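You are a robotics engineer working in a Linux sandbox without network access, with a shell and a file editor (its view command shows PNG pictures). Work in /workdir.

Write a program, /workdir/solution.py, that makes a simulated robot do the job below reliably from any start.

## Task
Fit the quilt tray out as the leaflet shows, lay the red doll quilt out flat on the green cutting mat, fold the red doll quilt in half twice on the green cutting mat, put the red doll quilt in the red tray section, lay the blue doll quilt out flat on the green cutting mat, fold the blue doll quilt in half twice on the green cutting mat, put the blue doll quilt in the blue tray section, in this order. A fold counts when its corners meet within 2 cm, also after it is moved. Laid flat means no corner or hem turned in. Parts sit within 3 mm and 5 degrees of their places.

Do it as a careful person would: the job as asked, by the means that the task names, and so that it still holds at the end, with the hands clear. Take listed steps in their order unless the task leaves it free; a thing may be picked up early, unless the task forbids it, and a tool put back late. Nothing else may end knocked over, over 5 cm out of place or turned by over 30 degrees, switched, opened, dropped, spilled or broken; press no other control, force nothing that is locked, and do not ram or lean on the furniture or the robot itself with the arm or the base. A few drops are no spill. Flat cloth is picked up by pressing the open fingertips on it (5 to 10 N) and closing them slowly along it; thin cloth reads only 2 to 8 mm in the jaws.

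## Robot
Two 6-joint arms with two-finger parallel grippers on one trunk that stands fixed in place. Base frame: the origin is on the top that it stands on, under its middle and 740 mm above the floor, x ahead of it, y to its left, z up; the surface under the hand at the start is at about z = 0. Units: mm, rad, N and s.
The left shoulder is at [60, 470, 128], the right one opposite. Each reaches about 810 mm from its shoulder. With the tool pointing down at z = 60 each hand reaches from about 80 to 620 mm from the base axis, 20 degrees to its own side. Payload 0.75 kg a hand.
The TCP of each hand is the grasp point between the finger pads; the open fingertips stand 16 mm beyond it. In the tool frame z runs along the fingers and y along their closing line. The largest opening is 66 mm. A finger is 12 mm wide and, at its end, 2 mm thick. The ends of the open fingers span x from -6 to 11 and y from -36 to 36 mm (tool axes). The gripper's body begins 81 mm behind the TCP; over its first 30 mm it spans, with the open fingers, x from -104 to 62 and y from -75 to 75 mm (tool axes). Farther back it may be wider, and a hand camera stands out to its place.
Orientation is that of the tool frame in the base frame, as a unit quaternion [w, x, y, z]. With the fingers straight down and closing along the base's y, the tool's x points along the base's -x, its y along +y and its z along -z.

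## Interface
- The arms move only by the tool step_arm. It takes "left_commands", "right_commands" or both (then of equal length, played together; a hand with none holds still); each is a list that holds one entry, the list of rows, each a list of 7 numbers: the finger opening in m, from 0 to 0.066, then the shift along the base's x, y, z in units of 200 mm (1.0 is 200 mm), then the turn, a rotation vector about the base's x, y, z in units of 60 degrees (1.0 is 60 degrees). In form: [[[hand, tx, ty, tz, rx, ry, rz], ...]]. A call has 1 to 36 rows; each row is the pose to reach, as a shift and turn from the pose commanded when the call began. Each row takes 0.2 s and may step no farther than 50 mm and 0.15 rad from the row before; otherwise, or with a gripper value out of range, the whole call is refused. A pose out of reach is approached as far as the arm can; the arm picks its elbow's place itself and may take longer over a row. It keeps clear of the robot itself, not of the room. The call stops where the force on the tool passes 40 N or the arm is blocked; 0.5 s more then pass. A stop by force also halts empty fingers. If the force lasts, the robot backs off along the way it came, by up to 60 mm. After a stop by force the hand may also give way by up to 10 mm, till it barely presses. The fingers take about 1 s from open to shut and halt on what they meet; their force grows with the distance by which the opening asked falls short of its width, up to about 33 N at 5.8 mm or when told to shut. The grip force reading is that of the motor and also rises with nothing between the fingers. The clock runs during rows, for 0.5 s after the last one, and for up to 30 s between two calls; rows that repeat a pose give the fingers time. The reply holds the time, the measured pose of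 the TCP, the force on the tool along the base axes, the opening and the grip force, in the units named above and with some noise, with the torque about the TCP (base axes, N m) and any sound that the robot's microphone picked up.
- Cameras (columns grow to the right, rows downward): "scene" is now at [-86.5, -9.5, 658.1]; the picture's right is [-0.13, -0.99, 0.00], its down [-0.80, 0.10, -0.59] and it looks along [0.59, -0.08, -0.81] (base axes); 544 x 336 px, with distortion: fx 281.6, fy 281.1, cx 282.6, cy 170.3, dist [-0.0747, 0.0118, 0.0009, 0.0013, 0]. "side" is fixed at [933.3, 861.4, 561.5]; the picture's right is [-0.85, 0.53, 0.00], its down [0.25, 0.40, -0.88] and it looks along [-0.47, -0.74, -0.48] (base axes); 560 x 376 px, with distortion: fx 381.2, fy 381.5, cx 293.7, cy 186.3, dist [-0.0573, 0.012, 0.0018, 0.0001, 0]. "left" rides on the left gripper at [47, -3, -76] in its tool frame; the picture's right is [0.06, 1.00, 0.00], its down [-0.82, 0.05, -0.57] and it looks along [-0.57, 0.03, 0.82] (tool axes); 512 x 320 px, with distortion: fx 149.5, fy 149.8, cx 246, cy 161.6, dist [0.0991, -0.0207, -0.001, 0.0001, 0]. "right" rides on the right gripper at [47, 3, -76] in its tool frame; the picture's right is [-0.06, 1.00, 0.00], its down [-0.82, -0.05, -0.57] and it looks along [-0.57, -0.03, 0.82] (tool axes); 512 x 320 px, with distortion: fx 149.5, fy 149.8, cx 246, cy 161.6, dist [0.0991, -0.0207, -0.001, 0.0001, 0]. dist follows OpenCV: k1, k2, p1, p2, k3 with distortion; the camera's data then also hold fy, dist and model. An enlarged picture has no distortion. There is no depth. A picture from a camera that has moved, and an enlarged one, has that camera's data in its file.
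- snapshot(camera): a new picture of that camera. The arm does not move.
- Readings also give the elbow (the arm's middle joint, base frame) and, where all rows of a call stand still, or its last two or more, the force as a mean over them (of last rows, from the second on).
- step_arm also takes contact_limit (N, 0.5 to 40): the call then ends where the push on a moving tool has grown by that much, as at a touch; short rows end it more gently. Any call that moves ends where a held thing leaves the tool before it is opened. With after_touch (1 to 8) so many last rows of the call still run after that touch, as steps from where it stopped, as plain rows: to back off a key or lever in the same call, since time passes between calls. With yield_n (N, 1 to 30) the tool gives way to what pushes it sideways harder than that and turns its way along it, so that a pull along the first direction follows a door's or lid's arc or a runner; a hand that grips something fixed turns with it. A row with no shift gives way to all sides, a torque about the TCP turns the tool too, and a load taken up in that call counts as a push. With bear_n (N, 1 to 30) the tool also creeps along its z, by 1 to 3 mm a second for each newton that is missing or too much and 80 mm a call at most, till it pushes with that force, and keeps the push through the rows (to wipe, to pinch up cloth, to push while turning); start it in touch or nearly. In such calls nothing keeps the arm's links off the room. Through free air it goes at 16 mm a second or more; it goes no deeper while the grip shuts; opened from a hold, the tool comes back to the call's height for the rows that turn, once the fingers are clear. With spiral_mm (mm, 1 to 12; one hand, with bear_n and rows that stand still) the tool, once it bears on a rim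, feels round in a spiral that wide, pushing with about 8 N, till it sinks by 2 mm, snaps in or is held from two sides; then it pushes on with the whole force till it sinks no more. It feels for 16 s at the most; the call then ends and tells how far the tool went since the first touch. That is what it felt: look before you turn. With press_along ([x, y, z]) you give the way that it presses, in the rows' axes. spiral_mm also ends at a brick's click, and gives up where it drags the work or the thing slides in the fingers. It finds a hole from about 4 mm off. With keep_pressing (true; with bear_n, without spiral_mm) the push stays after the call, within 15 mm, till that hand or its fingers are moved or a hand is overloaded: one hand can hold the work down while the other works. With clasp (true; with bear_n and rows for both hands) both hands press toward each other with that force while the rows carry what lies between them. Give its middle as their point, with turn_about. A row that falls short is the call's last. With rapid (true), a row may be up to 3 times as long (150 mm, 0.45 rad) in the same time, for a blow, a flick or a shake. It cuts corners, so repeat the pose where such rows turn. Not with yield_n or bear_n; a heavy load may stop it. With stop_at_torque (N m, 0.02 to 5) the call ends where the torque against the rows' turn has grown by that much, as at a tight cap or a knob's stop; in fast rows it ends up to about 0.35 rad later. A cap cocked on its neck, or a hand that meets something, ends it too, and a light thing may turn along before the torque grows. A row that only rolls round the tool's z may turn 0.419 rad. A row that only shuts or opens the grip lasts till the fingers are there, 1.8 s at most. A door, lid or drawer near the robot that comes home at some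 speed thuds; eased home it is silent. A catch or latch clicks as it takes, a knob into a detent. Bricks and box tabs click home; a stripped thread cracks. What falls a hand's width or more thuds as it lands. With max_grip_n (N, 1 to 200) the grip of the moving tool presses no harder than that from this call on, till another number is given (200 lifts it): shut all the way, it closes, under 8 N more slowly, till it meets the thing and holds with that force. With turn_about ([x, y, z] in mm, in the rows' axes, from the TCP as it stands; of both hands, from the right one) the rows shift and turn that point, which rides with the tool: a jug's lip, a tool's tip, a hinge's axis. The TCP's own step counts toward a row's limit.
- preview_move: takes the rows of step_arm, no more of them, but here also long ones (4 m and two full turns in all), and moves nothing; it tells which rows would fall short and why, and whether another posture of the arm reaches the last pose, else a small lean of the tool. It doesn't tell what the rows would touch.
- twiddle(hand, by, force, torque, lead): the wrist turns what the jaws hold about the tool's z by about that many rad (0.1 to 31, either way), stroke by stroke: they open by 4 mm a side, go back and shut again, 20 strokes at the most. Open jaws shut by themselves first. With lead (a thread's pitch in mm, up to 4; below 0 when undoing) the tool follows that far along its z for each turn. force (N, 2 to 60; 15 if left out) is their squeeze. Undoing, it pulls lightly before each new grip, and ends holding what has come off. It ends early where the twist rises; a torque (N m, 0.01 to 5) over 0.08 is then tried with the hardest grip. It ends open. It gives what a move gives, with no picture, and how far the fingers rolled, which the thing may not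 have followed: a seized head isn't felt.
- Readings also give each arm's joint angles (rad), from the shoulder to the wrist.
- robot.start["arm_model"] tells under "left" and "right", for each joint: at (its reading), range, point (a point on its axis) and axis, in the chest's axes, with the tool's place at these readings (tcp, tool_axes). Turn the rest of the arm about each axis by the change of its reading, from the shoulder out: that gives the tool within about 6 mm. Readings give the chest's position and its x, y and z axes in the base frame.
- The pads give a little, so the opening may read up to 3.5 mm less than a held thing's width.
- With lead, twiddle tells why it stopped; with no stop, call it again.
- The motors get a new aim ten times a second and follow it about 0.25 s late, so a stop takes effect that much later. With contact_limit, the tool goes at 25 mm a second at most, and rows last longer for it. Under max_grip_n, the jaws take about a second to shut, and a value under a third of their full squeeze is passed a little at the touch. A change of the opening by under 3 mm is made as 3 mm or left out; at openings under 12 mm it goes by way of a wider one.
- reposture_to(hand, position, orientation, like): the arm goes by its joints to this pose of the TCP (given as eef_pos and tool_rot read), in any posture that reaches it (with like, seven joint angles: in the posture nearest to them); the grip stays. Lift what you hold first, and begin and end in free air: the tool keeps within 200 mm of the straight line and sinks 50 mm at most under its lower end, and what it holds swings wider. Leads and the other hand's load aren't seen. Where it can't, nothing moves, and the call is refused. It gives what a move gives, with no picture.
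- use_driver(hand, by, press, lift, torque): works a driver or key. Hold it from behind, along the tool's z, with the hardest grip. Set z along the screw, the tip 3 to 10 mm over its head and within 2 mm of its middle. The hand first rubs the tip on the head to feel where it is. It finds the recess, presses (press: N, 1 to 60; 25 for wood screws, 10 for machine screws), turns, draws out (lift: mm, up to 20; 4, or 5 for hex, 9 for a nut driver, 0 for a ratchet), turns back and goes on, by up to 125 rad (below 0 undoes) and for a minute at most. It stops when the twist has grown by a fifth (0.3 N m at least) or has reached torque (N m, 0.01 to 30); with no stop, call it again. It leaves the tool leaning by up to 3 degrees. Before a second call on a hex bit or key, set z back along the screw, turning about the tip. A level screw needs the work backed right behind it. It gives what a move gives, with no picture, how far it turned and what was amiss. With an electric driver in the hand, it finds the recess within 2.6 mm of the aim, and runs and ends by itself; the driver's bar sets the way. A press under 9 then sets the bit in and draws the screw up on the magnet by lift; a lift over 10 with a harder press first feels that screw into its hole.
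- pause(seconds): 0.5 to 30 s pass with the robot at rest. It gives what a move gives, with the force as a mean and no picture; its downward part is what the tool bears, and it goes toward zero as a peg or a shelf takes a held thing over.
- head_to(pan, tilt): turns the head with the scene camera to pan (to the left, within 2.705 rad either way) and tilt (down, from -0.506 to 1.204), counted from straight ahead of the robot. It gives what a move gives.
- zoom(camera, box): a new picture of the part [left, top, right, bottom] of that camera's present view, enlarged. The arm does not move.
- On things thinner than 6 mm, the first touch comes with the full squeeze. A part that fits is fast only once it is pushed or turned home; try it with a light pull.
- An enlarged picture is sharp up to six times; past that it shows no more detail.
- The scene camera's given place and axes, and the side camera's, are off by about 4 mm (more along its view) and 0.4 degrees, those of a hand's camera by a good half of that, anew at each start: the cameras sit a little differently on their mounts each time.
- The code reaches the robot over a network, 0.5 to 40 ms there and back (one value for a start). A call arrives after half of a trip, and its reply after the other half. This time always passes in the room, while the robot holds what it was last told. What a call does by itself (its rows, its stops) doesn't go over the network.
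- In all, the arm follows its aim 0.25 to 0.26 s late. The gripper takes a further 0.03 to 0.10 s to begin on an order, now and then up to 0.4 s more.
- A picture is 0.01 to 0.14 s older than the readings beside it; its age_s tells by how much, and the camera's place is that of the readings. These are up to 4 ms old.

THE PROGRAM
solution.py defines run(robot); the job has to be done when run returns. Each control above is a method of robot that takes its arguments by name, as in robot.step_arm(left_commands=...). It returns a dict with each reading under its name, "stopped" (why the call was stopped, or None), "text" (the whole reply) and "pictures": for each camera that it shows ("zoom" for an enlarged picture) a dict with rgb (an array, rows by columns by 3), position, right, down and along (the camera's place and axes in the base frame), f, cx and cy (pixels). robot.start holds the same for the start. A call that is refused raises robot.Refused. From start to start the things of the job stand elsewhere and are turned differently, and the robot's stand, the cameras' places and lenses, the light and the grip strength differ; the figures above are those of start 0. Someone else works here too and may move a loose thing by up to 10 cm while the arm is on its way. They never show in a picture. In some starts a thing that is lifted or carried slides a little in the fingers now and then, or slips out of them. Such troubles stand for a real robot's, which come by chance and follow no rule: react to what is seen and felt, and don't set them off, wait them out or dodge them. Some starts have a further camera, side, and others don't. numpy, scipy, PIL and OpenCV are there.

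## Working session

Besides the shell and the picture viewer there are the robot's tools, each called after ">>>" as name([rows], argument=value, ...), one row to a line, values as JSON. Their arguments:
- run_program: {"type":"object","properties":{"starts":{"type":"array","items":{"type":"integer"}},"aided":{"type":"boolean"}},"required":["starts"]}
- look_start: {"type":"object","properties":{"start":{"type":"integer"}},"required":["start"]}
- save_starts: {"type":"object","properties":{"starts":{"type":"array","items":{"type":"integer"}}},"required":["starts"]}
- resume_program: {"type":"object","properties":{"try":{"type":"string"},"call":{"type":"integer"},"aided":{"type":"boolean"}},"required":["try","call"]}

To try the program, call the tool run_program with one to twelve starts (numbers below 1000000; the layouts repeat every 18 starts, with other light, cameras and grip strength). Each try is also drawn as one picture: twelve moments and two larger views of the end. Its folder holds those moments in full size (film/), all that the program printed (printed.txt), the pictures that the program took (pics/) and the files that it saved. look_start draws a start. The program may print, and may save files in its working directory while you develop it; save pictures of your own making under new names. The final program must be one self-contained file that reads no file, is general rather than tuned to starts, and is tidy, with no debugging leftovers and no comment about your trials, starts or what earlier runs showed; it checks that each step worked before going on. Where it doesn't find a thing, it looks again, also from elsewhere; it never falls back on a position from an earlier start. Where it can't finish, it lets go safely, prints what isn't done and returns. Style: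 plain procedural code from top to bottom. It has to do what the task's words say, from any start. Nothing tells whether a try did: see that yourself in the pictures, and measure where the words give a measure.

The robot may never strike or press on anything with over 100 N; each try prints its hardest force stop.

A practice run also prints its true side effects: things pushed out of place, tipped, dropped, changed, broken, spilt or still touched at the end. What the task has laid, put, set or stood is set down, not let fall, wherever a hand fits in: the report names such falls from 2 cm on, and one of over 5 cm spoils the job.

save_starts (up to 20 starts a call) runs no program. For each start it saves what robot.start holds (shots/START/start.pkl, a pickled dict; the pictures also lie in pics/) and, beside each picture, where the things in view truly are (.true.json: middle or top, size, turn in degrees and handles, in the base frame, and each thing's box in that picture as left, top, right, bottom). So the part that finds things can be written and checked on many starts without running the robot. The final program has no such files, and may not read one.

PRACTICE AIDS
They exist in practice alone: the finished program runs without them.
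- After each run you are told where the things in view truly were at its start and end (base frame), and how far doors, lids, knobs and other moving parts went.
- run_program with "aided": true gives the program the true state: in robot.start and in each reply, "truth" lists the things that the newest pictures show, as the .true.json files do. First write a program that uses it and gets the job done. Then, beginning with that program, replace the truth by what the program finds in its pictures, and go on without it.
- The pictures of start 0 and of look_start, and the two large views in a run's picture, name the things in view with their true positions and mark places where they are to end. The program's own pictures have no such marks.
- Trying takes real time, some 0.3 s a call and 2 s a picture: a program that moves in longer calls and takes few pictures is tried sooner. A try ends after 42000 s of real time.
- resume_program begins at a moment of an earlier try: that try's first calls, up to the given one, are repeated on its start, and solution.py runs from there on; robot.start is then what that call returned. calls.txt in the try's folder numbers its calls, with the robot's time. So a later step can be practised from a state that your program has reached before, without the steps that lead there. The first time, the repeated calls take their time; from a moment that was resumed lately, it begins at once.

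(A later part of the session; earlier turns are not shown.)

View /workdir/tmp/m.png

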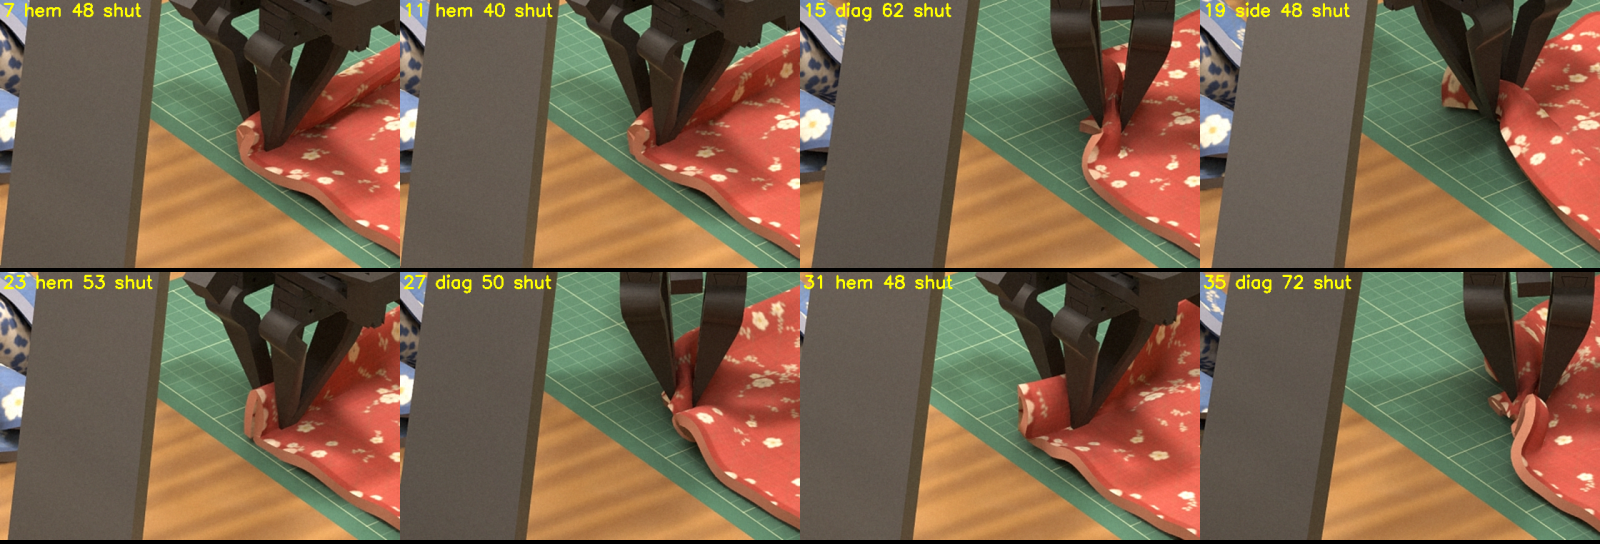

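```bash
cd /workdir; cat src/40_fit.py
```

```text
# ---------------------------------------------------------------- fitting out the tray

TRAY = tray_shape()
# width: between the fingers; tips: the fingertips' height on the part; entry: the way down into its seat;
# rim: how high over its seat it rests if it misses.
DIVIDER = {"name": "divider", "shape": divider_shape(), "width": 12, "tips": 20, "entry": 52, "rim": 44,
           "yaw step": 0.04}
CEDAR = {"name": "cedar block", "shape": block_shape("cedar"), "width": 32, "tips": 9, "entry": 28, "rim": 12,
         "yaw step": 0.13}
LAVENDER = {**CEDAR, "name": "lavender block", "shape": block_shape("lavender")}
FITTER = "right"
CARRY_HEIGHT = 84.0
GOOD_FIT = 0.5


def yaw_of(frame):
    return bearing(frame[:, 0])


def tool_frame(hand):
    return frame_of(*true_tool(hand))


def facing_out(frame):
    """Of a part's two like ways round, the one that suits the wrist."""
    ahead = heading(outward(FITTER, frame[:3, 3]) + 0.3) @ frame[:2, 0] > 0
    return frame if ahead else twisted(frame, np.r_[0, 0, 0, np.pi * UP])


def seat_of(notch):
    """Where the divider (notch None) or the block on a notch (its offset along the divider) belongs."""
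    if notch is None:
        return twisted(state["tray"], np.r_[FLOOR * UP, np.pi / 2 * UP])
    return twisted(state["divider"], np.r_[notch, 0, NOTCH - GROOVE, 0, 0, 0])


def fixed_things():
    return [(shape, state[name]) for name, shape in (("tray", TRAY), ("divider", DIVIDER["shape"])) if name in state]


def note_tray(frame):
    """Records where the tray is; a divider that is in it goes along."""
    if "divider" in state:
        state["divider"] = frame @ np.linalg.inv(state["tray"]) @ state["divider"]
    state["tray"] = frame


def tray_in_scene(near, reach):
    """A scene picture of the tray and the tray's frame in it, or None."""
    camera = zoom("scene", extent(TRAY, near, 25))
    frame, share = fit_edges([camera], TRAY, near, [5, 5, 1, 0.003, 0.003, 0.03])
    if share < 0.65:
        wide = snapshot("scene")
        _, frame = search(wide, TRAY, near[:3, 3], reach, yaw_of(near) + np.linspace(-0.6, 0.6, 25), cell=5)
        camera = zoom("scene", extent(TRAY, frame, 25))
        _, frame = search(camera, TRAY, frame[:3, 3], 24, yaw_of(frame) + np.linspace(-0.06, 0.06, 7), cell=2)
        frame, share = fit_edges([camera], TRAY, frame, [5, 5, 1, 0.003, 0.003, 0.03])
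    return (camera, frame) if share > GOOD_FIT else None


def find_tray():
    near = state.get("tray", upright(at_height(state["mat"], 0), 0))
    for reach in (150 if "tray" in state else 480, 600):
        found = tray_in_scene(near, reach)
        if found:
            note_tray(found[1])
            return
        park()
    raise Unfinished("the tray was not found")


def best_part(camera, part, middle, reach, yaws):
    """The nearest sound match of a part that isn't fitted yet, or None."""
    top = part["shape"]["boxes"][:, 2].max()
    tops = [placed(seat_of(notch), top * UP) for notch in state["fitted"] if notch is not None]
    taken = [on_plane(camera["position"], np.array([point - camera["position"]]), middle[2] + top)[0] for point in tops]

    def allowed(places):
        free = np.ones(places.shape[:2], bool)
        for place in taken:
            free &= np.linalg.norm(places[..., :2] - place[:2], axis=-1) > 25
        return free

    for _ in range(2):
        score, frame = search(camera, part["shape"], middle, reach, yaws, allowed=allowed)
        if score < 0.1:
            break
        frame, share = fit_edges([camera], part["shape"], frame, [3, 3, 4, 0.01, 0.01, 0.08], fixed_things(), 3.0)
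        if share > GOOD_FIT:
            return facing_out(frame)
        taken.append(frame[:3, 3])
    return None


def find_part(part):
    """Looks for a part between the mat and the tray, then all over, then with the hand's camera."""
    between = at_height((state["mat"][:2] + state["tray"][:2, 3]) / 2, HOLDER_TOP)
    yaws = np.arange(0, np.pi, part["yaw step"])
    for reach in (200, 330):
        frame = best_part(zoom("scene", square_around(between, reach)), part, between, reach, yaws)
        if frame is not None:
            return frame
        park()
    for shift in ((-110, 0, 0), (90, 0, 0), (-110, -170, 0), (90, -170, 0)):
        spot = between + shift
        move({FITTER: reaching(FITTER, spot + (-40, 0, 150), 0.0)}, rest=1)
        frame = best_part(snapshot(FITTER), part, spot, 140, yaws)
        if frame is not None:
            return frame
    raise Unfinished(f"the {part['name']} was not found")


def grasp_pose(part, frame):
    tip = frame[:3, 3] + part["tips"] * UP
    yaw = outward(FITTER, tip) + wrap(yaw_of(frame) - outward(FITTER, tip))
    return reaching(FITTER, tip, yaw, level=True, reach=585)


def holds(part):
    return part["width"] - 4.5 < gap(FITTER) < part["width"] + 2.5


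def travel(goal, height):
    """Takes the fitting hand to a pose by way of a safe height."""
    now = where(FITTER)
    return move({FITTER: [raised(now, max(height - now[2], 0)), raised(goal, max(height - goal[2], 0)), goal]}, rest=1)


def take(part, frame):
    """Picks a part up; gives its frame in the tool's, or None where that failed."""
    shape, state["opening"][FITTER] = part["shape"], part["width"] + 18
    over = shape["boxes"][:, 2].max() - part["tips"] + 14
    travel(raised(grasp_pose(part, frame), over), CARRY_HEIGHT + 15)
    frame, share = fit_edges([zoom(FITTER, extent(shape, frame, 25))], shape, frame,
                             [4, 4, 1.5, 0.01, 0.01, 0.08], fixed_things(), 5.0)
    if share < 0.35:
        return None
    goal = grasp_pose(part, frame)
    settle({FITTER: raised(goal, over - 6)}, within=1.2, tries=2)
    if move({FITTER: goal}, step=6, rest=1):
        return None
    grip([FITTER], 0.0, rows=2)
    if not holds(part):
        grip([FITTER], part["width"] + 18)
        return None
    held = np.linalg.inv(tool_frame(FITTER)) @ frame
    pitch = np.arctan2(held[2, 0], -held[0, 0])
    return frame_of(held[:3, 3] * [1, 0, 1], spin([0, pitch, 0]) @ FINGERS_DOWN)


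def carrying(held, frame):
    """The hand's pose that puts the held part at a frame."""
    tool = frame @ np.linalg.inv(held)
    return pose_of(FITTER, tool[:3, 3], tool[:3, :3])


def watch_tray(others):
    """Pictures of the tray by the hand's camera and the scene camera, brought to agree on it; or None."""
    found = tray_in_scene(state["tray"], 150)
    if found is None:
        return None
    scene, in_scene = found
    if np.linalg.norm(in_scene[:3, 3] - state["tray"][:3, 3]) > 4:
        note_tray(in_scene)
    close = snapshot(FITTER)
    frame, share = fit_edges([close], TRAY, state["tray"], [2, 2, 1.5, 0.004, 0.004, 0.006], others, 3.0)
    if share > GOOD_FIT:
        note_tray(frame)
    scene = zoom("scene", extent(DIVIDER["shape"], seat_of(None), 30) + [[0, 0, 0], [0, 0, 40]] * 4)
    step = state["tray"] @ np.linalg.inv(in_scene)
    return [close, shifted(scene, twist_between(np.eye(4), step), np.zeros(3))]


def refit_divider(cameras, others):
    frame, share = fit_edges(cameras, DIVIDER["shape"], state["divider"], [1.5, 1.5, 1, 0.02, 0.005, 0.01],
                             [(TRAY, state["tray"]), *others], 2.5)
    if share > 0.35:
        state["divider"] = frame


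def part_in_hand(part, held, cameras):
    """Measures how a part sits in the fingers; None where it isn't seen there."""
    tool, best = tool_frame(FITTER), (0.35, None)
    guesses = [np.zeros(6)] + [np.r_[u, 0, z, 0, pitch, 0] for pitch in (0, -0.1, 0.1, -0.22, 0.22)
                               for z in (0, -5, -10) for u in (0, -6, 6)][1:]
    for guess in guesses:
        frame, share = fit_edges(cameras, part["shape"], twisted(tool @ held, guess),
                                 [4, 1.2, 4, 0.01, 0.08, 0.01], fixed_things())
        if share > best[0]:
            best = (share, np.linalg.inv(tool) @ frame)
        if share > 0.55:
            break
    return best[1]


def line_up(part, notch, held):
    """Brings the held part exactly over its seat; gives its frame in the tool's, or None if it is lost."""
    for round_number in range(5):
        goal = raised(carrying(held, seat_of(notch)), part["entry"])
        if round_number == 0 or miss(FITTER, goal) > 15:
            aside = np.r_[-40 * state["tray"][:3, 0] * (notch is None), 0, 0, 0]
            travel(raised(goal + aside, 6), CARRY_HEIGHT + part["tips"])
        if not holds(part):
            return None
        in_hand = [(part["shape"], tool_frame(FITTER) @ held)]
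        cameras = watch_tray(in_hand + fixed_things()[1:])
        if cameras is None:
            continue
        cameras[0] = zoom(FITTER, square_around(where(FITTER), 45, where(FITTER)[2]))
        measured = part_in_hand(part, held, cameras)
        held = held if measured is None else measured
        if notch is not None:
            refit_divider(cameras, [(part["shape"], tool_frame(FITTER) @ held)])
        goal = raised(carrying(held, seat_of(notch)), part["entry"])
        if round_number and miss(FITTER, goal) < 0.8:
            break
        if miss(FITTER, goal) < 50:
            settle({FITTER: goal}, within=0.5)
    return held if holds(part) else None


def push_home(part, notch, held):
    """Lowers the held part into its seat, a little to one side if it meets a rim; tells whether it got there."""
    seat = seat_of(notch)
    aside = np.r_[seat[:3, 1 if notch is None else 0], 0, 0, 0]
    for shift in (0, 1.7, -1.7, 3.4, -3.4):
        goal = carrying(held, seat) + shift * aside
        if shift:
            settle({FITTER: raised(goal, where(FITTER)[2] - goal[2] + 6)}, within=0.5)
        for _ in range(3):
            move({FITTER: raised(goal, -2)}, step=2.5, contact_limit=6)
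            height = where(FITTER)[2] - goal[2]
            if height < 3 or abs(height - part["rim"]) < 3 or not holds(part):
                break
        if not holds(part):
            return False
        if height < 3:
            hold_still([FITTER], rows=3, bear_n=12)
            return True
    return False


def set_down(part, held):
    """Stands the held part on the mat, where it can be taken afresh; gives its frame."""
    frame = upright(at_height(state["mat"][:2] + [-40, -95], 0), yaw_of(tool_frame(FITTER) @ held))
    goal = carrying(held, frame)
    travel(raised(goal, 18), CARRY_HEIGHT + part["tips"])
    move({FITTER: raised(goal, -2)}, step=3, contact_limit=6)
    let_go_of(part)
    return frame


def let_go_of(part):
    grip([FITTER], part["width"] + 22)
    now = where(FITTER)
    move({FITTER: raised(now, max(CARRY_HEIGHT + 20 - now[2], 0))}, step=15, rest=1)


def part_at_seat(part, notch):
    """The frame of a part that is at or near its seat, or None; and whether it sits right."""
    cameras = watch_tray(fixed_things()[1:])
    if cameras is None:
        return None, False
    cameras[0] = zoom(FITTER, extent(part["shape"], seat_of(notch), 25))
    if notch is not None:
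        refit_divider(cameras, [(part["shape"], seat_of(notch))])
    seat = seat_of(notch)
    fits = [fit_edges(cameras, part["shape"], twisted(seat, np.r_[along, 0, lift, 0, pitch, 0]),
                      [3, 3, 3, 0.05, 0.05, 0.05], fixed_things(), 3.0)
            for along, lift, pitch in ((0, 0, 0), (0, 5, 0), (0, 10, 0), (4, 6, -0.28), (-4, 6, 0.28))]
    frame, share = max(fits, key=lambda fit: fit[1])
    if share < 0.4:
        return None, False
    off = twist_between(seat, frame)
    return frame, np.linalg.norm(off[:3]) < 2.7 and np.linalg.norm(off[3:]) < 0.075


def fit_part(part, notch):
    frame = None
    for _ in range(7):
        held = take(part, find_part(part) if frame is None else frame)
        frame = None
        if held is None:
            park()
            continue
        held = line_up(part, notch, held)
        if held is not None and not push_home(part, notch, held) and holds(part):
            frame = set_down(part, held)
            continue
        let_go_of(part)
        frame, sits = part_at_seat(part, notch)
        if sits:
            state.setdefault("divider", frame)
            state["fitted"].append(notch)
            return
    raise Unfinished(f"the {part['name']} could not be fitted")


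def fit_out_tray():
    state["fitted"] = []
    find_tray()
    for part, notch in ((DIVIDER, None), (CEDAR, 60.0), (CEDAR, -60.0), (LAVENDER, 0.0)):
        fit_part(part, notch)
    park()
```

```bash
cd /workdir; grep -n "find_part\|take \|line_up\|push_home\|part_at_seat\|fit_part" runs/049_start33/log.txt | cut -c1-150 | head -50; echo; grep -n "find_part\|take \|line_up\|push_home\|part_at_seat\|fit_part" runs/049_start43/log.txt | grep -v "\.\.\. *$" | cut -c1-150 | head -40
```

```text
36:[32 44s] fit_part ... divider
37:[32 44s] find_part ... divider
40:[33 44s] find_part -> [300.7 -244.9 7.4 | yaw 6.3 tilt 0.1 -0.1]
41:[33 44s] take ... divider
48:[39 62s] take -> [-2.0 0.0 20.9 | yaw 180.0 tilt -0.2 0.0]
49:[39 62s] line_up ... divider
91:[73 101s] line_up -> [-1.0 0.3 23.5 | yaw -179.9 tilt 0.5 0.2]
92:[73 101s] push_home ... divider
112:[100 157s] push_home -> False
117:[104 165s] take ... divider
124:[110 176s] take -> [0.1 -0.0 20.0 | yaw 180.0 tilt -0.0 0.0]
125:[110 176s] line_up ... divider
187:[146 221s] line_up -> [5.8 0.7 19.8 | yaw -179.2 tilt 7.3 0.2]
188:[146 221s] push_home ... divider
208:[173 277s] push_home -> False
213:[177 285s] take ... divider
220:[183 295s] take -> [-0.3 0.0 19.8 | yaw 180.0 tilt 0.2 0.0]
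221:[183 295s] line_up ... divider
294:[202 310s] line_up -> [8.4 0.5 11.1 | yaw -179.4 tilt 7.8 0.3]
295:[202 310s] push_home ... divider
315:[228 364s] push_home -> False
320:[232 372s] take ... divider
327:[238 382s] take -> [0.0 -0.0 18.8 | yaw 180.0 tilt -0.4 0.0]
328:[238 382s] line_up ... divider
330:[239 384s] line_up -> None
333:[241 386s] part_at_seat ... divider
348:[247 386s] part_at_seat -> None False
349:[247 386s] find_part ... divider
352:[248 386s] find_part -> [345.1 -139.3 8.7 | yaw 96.9 tilt -0.2 -0.2]
353:[248 386s] take ... divider
357:[250 393s] take -> None
359:[251 397s] find_part ... divider
362:[252 397s] find_part -> [345.2 -139.3 8.6 | yaw 96.9 tilt -0.2 -0.1]
363:[252 397s] take ... divider
370:[258 415s] take -> [-0.7 -0.0 18.7 | yaw 180.0 tilt -0.1 0.0]
371:[258 415s] line_up ... divider
373:[259 417s] line_up -> None
376:[261 419s] part_at_seat ... divider
388:[265 419s] part_at_seat -> None False
389:[265 419s] find_part ... divider
421:    fit_part(part, notch)
425:  File "solution.py", line 1048, in fit_part
426:    held = take(part, find_part(part) if frame is None else frame)
430:  File "solution.py", line 877, in find_part

36:[32 45s] fit_part ... divider
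37:[32 45s] find_part ... divider
40:[33 45s] find_part -> [300.4 -195.0 7.1 | yaw -0.4 tilt 0.1 -0.2]
41:[33 45s] take ... divider
48:[39 64s] take -> [-0.6 0.0 19.8 | yaw 180.0 tilt -0.5 0.0]
49:[39 64s] line_up ... divider
92:[76 112s] line_up -> [0.1 0.1 18.8 | yaw 179.9 tilt 0.1 0.8]
93:[76 112s] push_home ... divider
96:[78 118s] push_home -> True
99:[80 121s] part_at_seat ... divider
111:[84 121s] part_at_seat -> [391.9 -361.3 6.0 | yaw 90.5 tilt -0.1 -0.1] True
112:[84 121s] fit_part -> None
113:[84 121s] fit_part ... cedar block 60.0
114:[84 121s] find_part ... cedar block
117:[85 121s] find_part -> [431.3 -196.5 7.1 | yaw 89.4 tilt -0.0 -0.1]
118:[85 121s] take ... cedar block
125:[91 133s] take -> [0.3 0.0 10.8 | yaw 180.0 tilt 0.1 0.0]
126:[91 133s] line_up ... cedar block 60.0
245:[110 155s] line_up -> [2.3 0.2 12.5 | yaw 179.7 tilt 3.6 0.5]
246:[110 155s] push_home ... cedar block 60.0
249:[112 163s] push_home -> True
252:[114 166s] part_at_seat ... cedar block 60.0
265:[118 166s] part_at_seat -> [391.2 -300.9 38.5 | yaw 90.8 tilt -0.4 -0.0] True
266:[118 166s] fit_part -> None
267:[118 166s] fit_part ... cedar block -60.0
268:[118 166s] find_part ... cedar block
271:[119 166s] find_part -> [550.3 -196.1 8.3 | yaw 89.7 tilt -0.0 -0.1]
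272:[119 166s] take ... cedar block
279:[125 177s] take -> [2.4 -0.0 12.7 | yaw 180.0 tilt 0.4 0.0]
280:[125 177s] line_up ... cedar block -60.0
547:[160 232s] line_up -> [2.5 0.6 17.7 | yaw 179.7 tilt 0.9 -0.1]
548:[160 232s] push_home ... cedar block -60.0
566:[185 283s] push_home -> False
571:[189 291s] take ... cedar block
575:[191 292s] take -> None
577:[192 296s] find_part ... cedar block
580:[193 296s] find_part -> [340.0 -101.8 5.9 | yaw 89.5 tilt -0.0 -0.1]
581:[193 296s] take ... cedar block
588:[199 310s] take -> [-0.2 -0.0 8.8 | yaw 180.0 tilt -0.3 0.0]
589:[199 310s] line_up ... cedar block -60.0
```

```bash
cd /workdir; ls; wc -l src/*.py exp/dev.py exp/devc.py
```

```text
an1.py
an2.py
an3.py
an4.py
build.sh
cam.py
cols.py
cols2.py
dims.py
exp
fric.py
fric2.py
fric3.py
ik.py
kin.py
lag.py
lib.py
maps.py
matfit.py
mk.sh
mkresume.py
mont.py
pics
runs
shots
show.py
shows.py
solution.py
src
stages.py
start0
summ.py
tfit.py
tfit2.py
tips.py
tmp
var.sh
   78 src/00_head.py
  210 src/10_arm.py
  269 src/20_camera.py
  209 src/30_shapes.py
  306 src/40_fit.py
  128 src/50_see_cloth.py
  274 src/60_flatten.py
  180 src/70_fold.py
   31 src/90_main.py
   69 exp/dev.py
   76 exp/devc.py
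 1830 total
```

```bash
cd /workdir; cat src/00_head.py src/10_arm.py
```

```text
"""Fits out the quilt tray, then flattens, folds and stows the two doll quilts.

Lengths are in mm and angles in rad. A hand's pose is the six numbers
(x, y, z of the fingertips, yaw, lean toward x, lean toward y). At yaw 0 the
fingers close along y and the hand's camera looks ahead, along x.
"""
import re

import cv2
import numpy as np
from scipy import ndimage
from scipy.spatial.transform import Rotation

HANDS = ("left", "right")
SIDE = {"left": 1.0, "right": -1.0}
SHOULDER = {hand: np.array([60.0, 470.0 * SIDE[hand], 128.0]) for hand in HANDS}
PARK = {hand: np.array([250.0, 490.0 * SIDE[hand], 200.0, 0, 0, 0]) for hand in HANDS}
UPPER_ARM, FOREARM, WRIST_TO_TIP, TCP_TO_TIP = 306.0, 300.0, 216.0, 16.0
WRIST_REACH, FULL_REACH = 572.0, 590.0
JOINT_PLAY = np.array([3.0, 10.0, 10.0, 3.0, 4.0, 3.0]) / 1000
RUN_UP = np.array([18.0, 45.0, 40.0, 28.0, 28.0, 28.0]) / 1000
FINGERS_DOWN = np.diag([-1.0, 1.0, -1.0])
UP, DOWN = np.array([0.0, 0.0, 1.0]), [0, 0, -1]
WIDE_OPEN, THINNEST, FINGER_MIDDLE = 66.0, 0.8, 4.0

MAT_HALF, MAT_GRID = 190.0, 60.0
FLOOR, HOLDER_TOP, NOTCH, GROOVE = 6.0, 8.0, 44.0, 12.0
# Tones against the mat's, and their spread.
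COLOURS = {"cedar": ((0.5, 0.78, -0.12), (0.13, 0.3, 0.3)), "lavender": ((0.83, 0, -0.08), (0.2, 0.2, 0.4)),
           "pale": ((0.2, 0.3, 0.25), (0.18, 0.3, 0.25)), "red": ((1.0, 0.95, -0.52), (0.2, 0.25, 0.5)),
           "blue": ((0.53, -0.39, -0.3), (0.15, 0.2, 0.5))}

state = {}


class Unfinished(Exception):
    """A step could not be completed."""


# ---------------------------------------------------------------- geometry

def unit(vector):
    return vector / max(np.linalg.norm(vector), 1e-9)


def heading(angle):
    return np.array([np.cos(angle), np.sin(angle)])


def bearing(vector):
    return np.arctan2(vector[1], vector[0])


def wrap(angle, period=2 * np.pi):
    return (angle + period / 2) % period - period / 2


def spin(rotation_vector):
    return Rotation.from_rotvec(rotation_vector).as_matrix()


def spin_between(before, after):
    return Rotation.from_matrix(after @ before.T).as_rotvec()


def turned(points, angle):
    """Plane points turned about the origin."""
    return np.asarray(points) @ spin(angle * UP)[:2, :2].T


def at_height(points, z):
    points = np.asarray(points, float)[..., :2]
    return np.concatenate([points, np.broadcast_to(z, points.shape[:-1])[..., None]], -1)


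def raised(pose, by):
    return pose + np.array([0, 0, by, 0, 0, 0])


# ---------------------------------------------------------------- arms

def call(name, **arguments):
    reply = getattr(state["robot"], name)(**arguments)
    state["readings"].update(reply)
    if not reply["stopped"] and "out of reach" in reply["text"]:
        return {**reply, "stopped": "out of reach"}
    return reply


def tool_axes(pose):
    return spin([pose[5], -pose[4], 0]) @ spin(pose[3] * UP) @ FINGERS_DOWN


def outward(hand, point):
    """The bearing of a point as seen from the hand's shoulder."""
    return bearing(point[:2] - SHOULDER[hand][:2])


def pose_of(hand, tip, axes):
    lean = unit(axes[:2, 2]) * np.arccos(np.clip(-axes[2, 2], -1, 1))
    upright = spin([-lean[1], lean[0], 0]) @ axes @ FINGERS_DOWN
    middle = outward(hand, tip)
    return np.r_[tip, middle + wrap(bearing(upright[:, 0]) - middle), lean]


def wrist_distance(hand, pose):
    return np.linalg.norm(pose[:3] - WRIST_TO_TIP * tool_axes(pose)[:, 2] - SHOULDER[hand])


def reaching(hand, point, yaw, least_lean=0.0, level=False, reach=WRIST_REACH):
    """The pose at a point that leans outward no more than the reach needs.

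    With level, it leans only so that both fingertips stay equally high.
    """
    away = heading(outward(hand, point))
    if level:
        away = heading(yaw) * np.sign(heading(yaw) @ away)
    for lean in np.arange(least_lean, 1.45, 0.02):
        pose = np.r_[point, yaw, away * lean]
        if wrist_distance(hand, pose) < reach:
            break
    return pose


def jacobian(hand, tip, axes):
    """How the fingertips shift and turn with each of the six joints."""
    shoulder = SHOULDER[hand]
    wrist = tip - WRIST_TO_TIP * axes[:, 2]
    line = unit(wrist - shoulder)
    length = np.clip(np.linalg.norm(wrist - shoulder), 100, 600)
    across = unit(np.cross(UP, line))
    part = (length ** 2 + UPPER_ARM ** 2 - FOREARM ** 2) / (2 * length)
    elbow = shoulder + line * part + np.cross(line, across) * np.sqrt(UPPER_ARM ** 2 - part ** 2)
    fore = unit(wrist - elbow)
    joints = np.array([UP, across, across, fore, unit(np.cross(fore, axes[:, 2])), axes[:, 2]])
    pivots = np.array([shoulder, shoulder, elbow, wrist, wrist, tip])
    return np.vstack([np.cross(joints, tip - pivots).T, joints.T])


def error_terms(hand, tip, axes):
    """The pose error per unit of each joint, tool and base offset."""
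    none, eye = np.zeros((3, 3)), np.eye(3)
    lever = np.cross(eye, tip - SHOULDER[hand]).T
    return np.hstack([0.03 * jacobian(hand, tip, axes),
                      np.block([[3 * axes, none], [none, 0.005 * axes]]),
                      np.block([[6 * eye, 0.012 * lever], [none, 0.012 * eye]])])


def pose_error(hand, tip, axes):
    return error_terms(hand, tip, axes) @ state["offsets"][hand] + np.r_[axes @ state["fingers"][hand], 0, 0, 0]


def read_tool(hand):
    """The fingertips' place and the tool's axes as the motors read them."""
    w, x, y, z = state["readings"][hand + "_tool_rot"]
    axes = Rotation.from_quat([x, y, z, w]).as_matrix()
    return np.array(state["readings"][hand + "_eef_pos"]) + TCP_TO_TIP * axes[:, 2], axes


def true_tool(hand):
    tip, axes = read_tool(hand)
    error = pose_error(hand, tip, axes)
    return tip + error[:3], spin(error[3:]) @ axes


def where(hand):
    return pose_of(hand, *true_tool(hand))


def as_read(hand, pose):
    """What the motors will read when the hand truly is at a pose."""
    tip, axes = pose[:3], tool_axes(pose)
    for _ in range(2):
        error = pose_error(hand, tip, axes)
        tip, axes = pose[:3] - error[:3], spin(-error[3:]) @ tool_axes(pose)
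    return tip, axes


def gap(hand):
    return state["readings"][hand + "_finger_gap"]


def joint_turns(joints, shift):
    weight = np.array([1, 1, 1, 200, 200, 200.0])
    return np.linalg.lstsq(joints * weight[:, None], shift * weight, rcond=1e-2)[0]


def rows_along(hand, poses, run_up=None):
    """The step_arm rows through poses, the first of which is the present one.

    A joint that changes direction is sent farther by its play. With run_up
    (a distance per pose), all joints come to the last pose the way they sink.
    """
    slack, sent, before = state["slack"][hand], [], None
    for index, pose in enumerate(poses):
        tip, axes = as_read(hand, pose)
        joints, back = jacobian(hand, tip, axes), 0.0
        if before and run_up:
            slack = np.where(joint_turns(joints, np.r_[-UP, 0, 0, 0]) < -3e-4, -1.0, 1.0)
            back = run_up[index] * RUN_UP
        elif before:
            turns = joint_turns(joints, np.r_[tip - before[0], spin_between(before[1], axes)])
            slack = np.clip(slack + np.clip(turns / 4e-4, -1, 1), -1, 1)
        before = tip, axes
        extra = joints @ ((JOINT_PLAY - back) * slack)
        axes = spin(extra[3:]) @ axes
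        sent.append((tip + extra[:3] - TCP_TO_TIP * axes[:, 2], axes))
    state["slack"][hand] = slack
    return [np.r_[state["opening"][hand] / 1000, (tcp - sent[0][0]) / 200,
                  spin_between(sent[0][1], axes) / (np.pi / 3)].tolist() for tcp, axes in sent[1:]]


def within_reach(hand, pose):
    """A pose, leaned farther outward if the arm is too short for it."""
    for _ in range(80):
        if wrist_distance(hand, pose) < FULL_REACH or np.hypot(*pose[4:]) > 1.55:
            break
        pose = pose + np.r_[0, 0, 0, 0, 0.02 * heading(outward(hand, pose))]
    return pose


def move(ways, step=34.0, rest=0, **options):
    """Moves hands together, each through its pose or poses; tells why it was stopped, if it was."""
    ways = {hand: np.vstack([where(hand), [within_reach(hand, pose) for pose in np.atleast_2d(way)]])
            for hand, way in ways.items()}
    legs = np.array([np.diff(way, axis=0) for way in ways.values()])
    length = np.linalg.norm(legs[..., :3], axis=2) / step
    turn = (abs(legs[..., 3]) + np.linalg.norm(legs[..., 4:], axis=2)) / 0.11
    marks = np.r_[0, np.cumsum(np.maximum(length, turn).max(0) + 1e-6)]
    times = np.linspace(0, marks[-1], max(2, int(np.ceil(marks[-1]))) + 1)
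    times = np.r_[times, [marks[-1]] * rest]
    poses = {hand: np.array([np.interp(times, marks, column) for column in way.T]).T
             for hand, way in ways.items()}
    for first in range(0, len(times) - 1, 36):
        commands = {hand + "_commands": [rows_along(hand, poses[hand][first:first + 37])] for hand in ways}
        stopped = call("step_arm", **commands, **options)["stopped"]
        if stopped and "left the tool" in stopped and all(gap(hand) > THINNEST for hand in ways):
            row = first + int(re.search(r"\d+", stopped).group())
            ahead = {hand: way[min(np.searchsorted(marks, times[row]), len(way) - 1):] for hand, way in ways.items()}
            return move(ahead, step, rest, **options)
        if stopped:
            return stopped
    return None


def miss(hand, goal):
    """How far a hand is from a pose; height and turns count for less."""
    return np.linalg.norm((where(hand) - goal) * [1, 1, 0.3, 40, 40, 40])


def settle(goals, within=0.6, tries=3):
    """Brings hands in free air exactly to poses: they back off upward and creep in."""
    run_up = [0, 0.2, 0.6, 1, 1, 0.7, 0.45, 0.28, 0.16, 0.08, 0.03, 0]
    far = {hand: goal for hand, goal in goals.items() if miss(hand, goal) > 8}
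    if far:
        move(far)
    for _ in range(tries):
        commands = {}
        for hand, goal in goals.items():
            poses = [*np.linspace(where(hand), goal, 4), *[goal] * 8]
            commands[hand + "_commands"] = [rows_along(hand, poses, run_up)]
        call("step_arm", **commands)
        goals = {hand: goal for hand, goal in goals.items() if miss(hand, goal) > within}
        if not goals:
            return


def hold_still(hands, rows=1, **options):
    commands = {hand + "_commands": [[[state["opening"][hand] / 1000] + [0.0] * 6] * rows] for hand in hands}
    return call("step_arm", **commands, **options)["stopped"]


def grip(hands, opening, **options):
    for hand in hands:
        state["opening"][hand] = opening
    return hold_still(hands, **options)


def park(hands=HANDS):
    """Takes hands up and out to the sides, clear of the work and of the scene camera's view."""
    ways = {}
    for hand in hands:
        now = where(hand)
        if np.linalg.norm(now[:3] - PARK[hand][:3]) > 40:
            ways[hand] = [reaching(hand, at_height(now, max(now[2], 130)), now[3], np.hypot(*now[4:])), PARK[hand]]
    if ways:
        move(ways)
```

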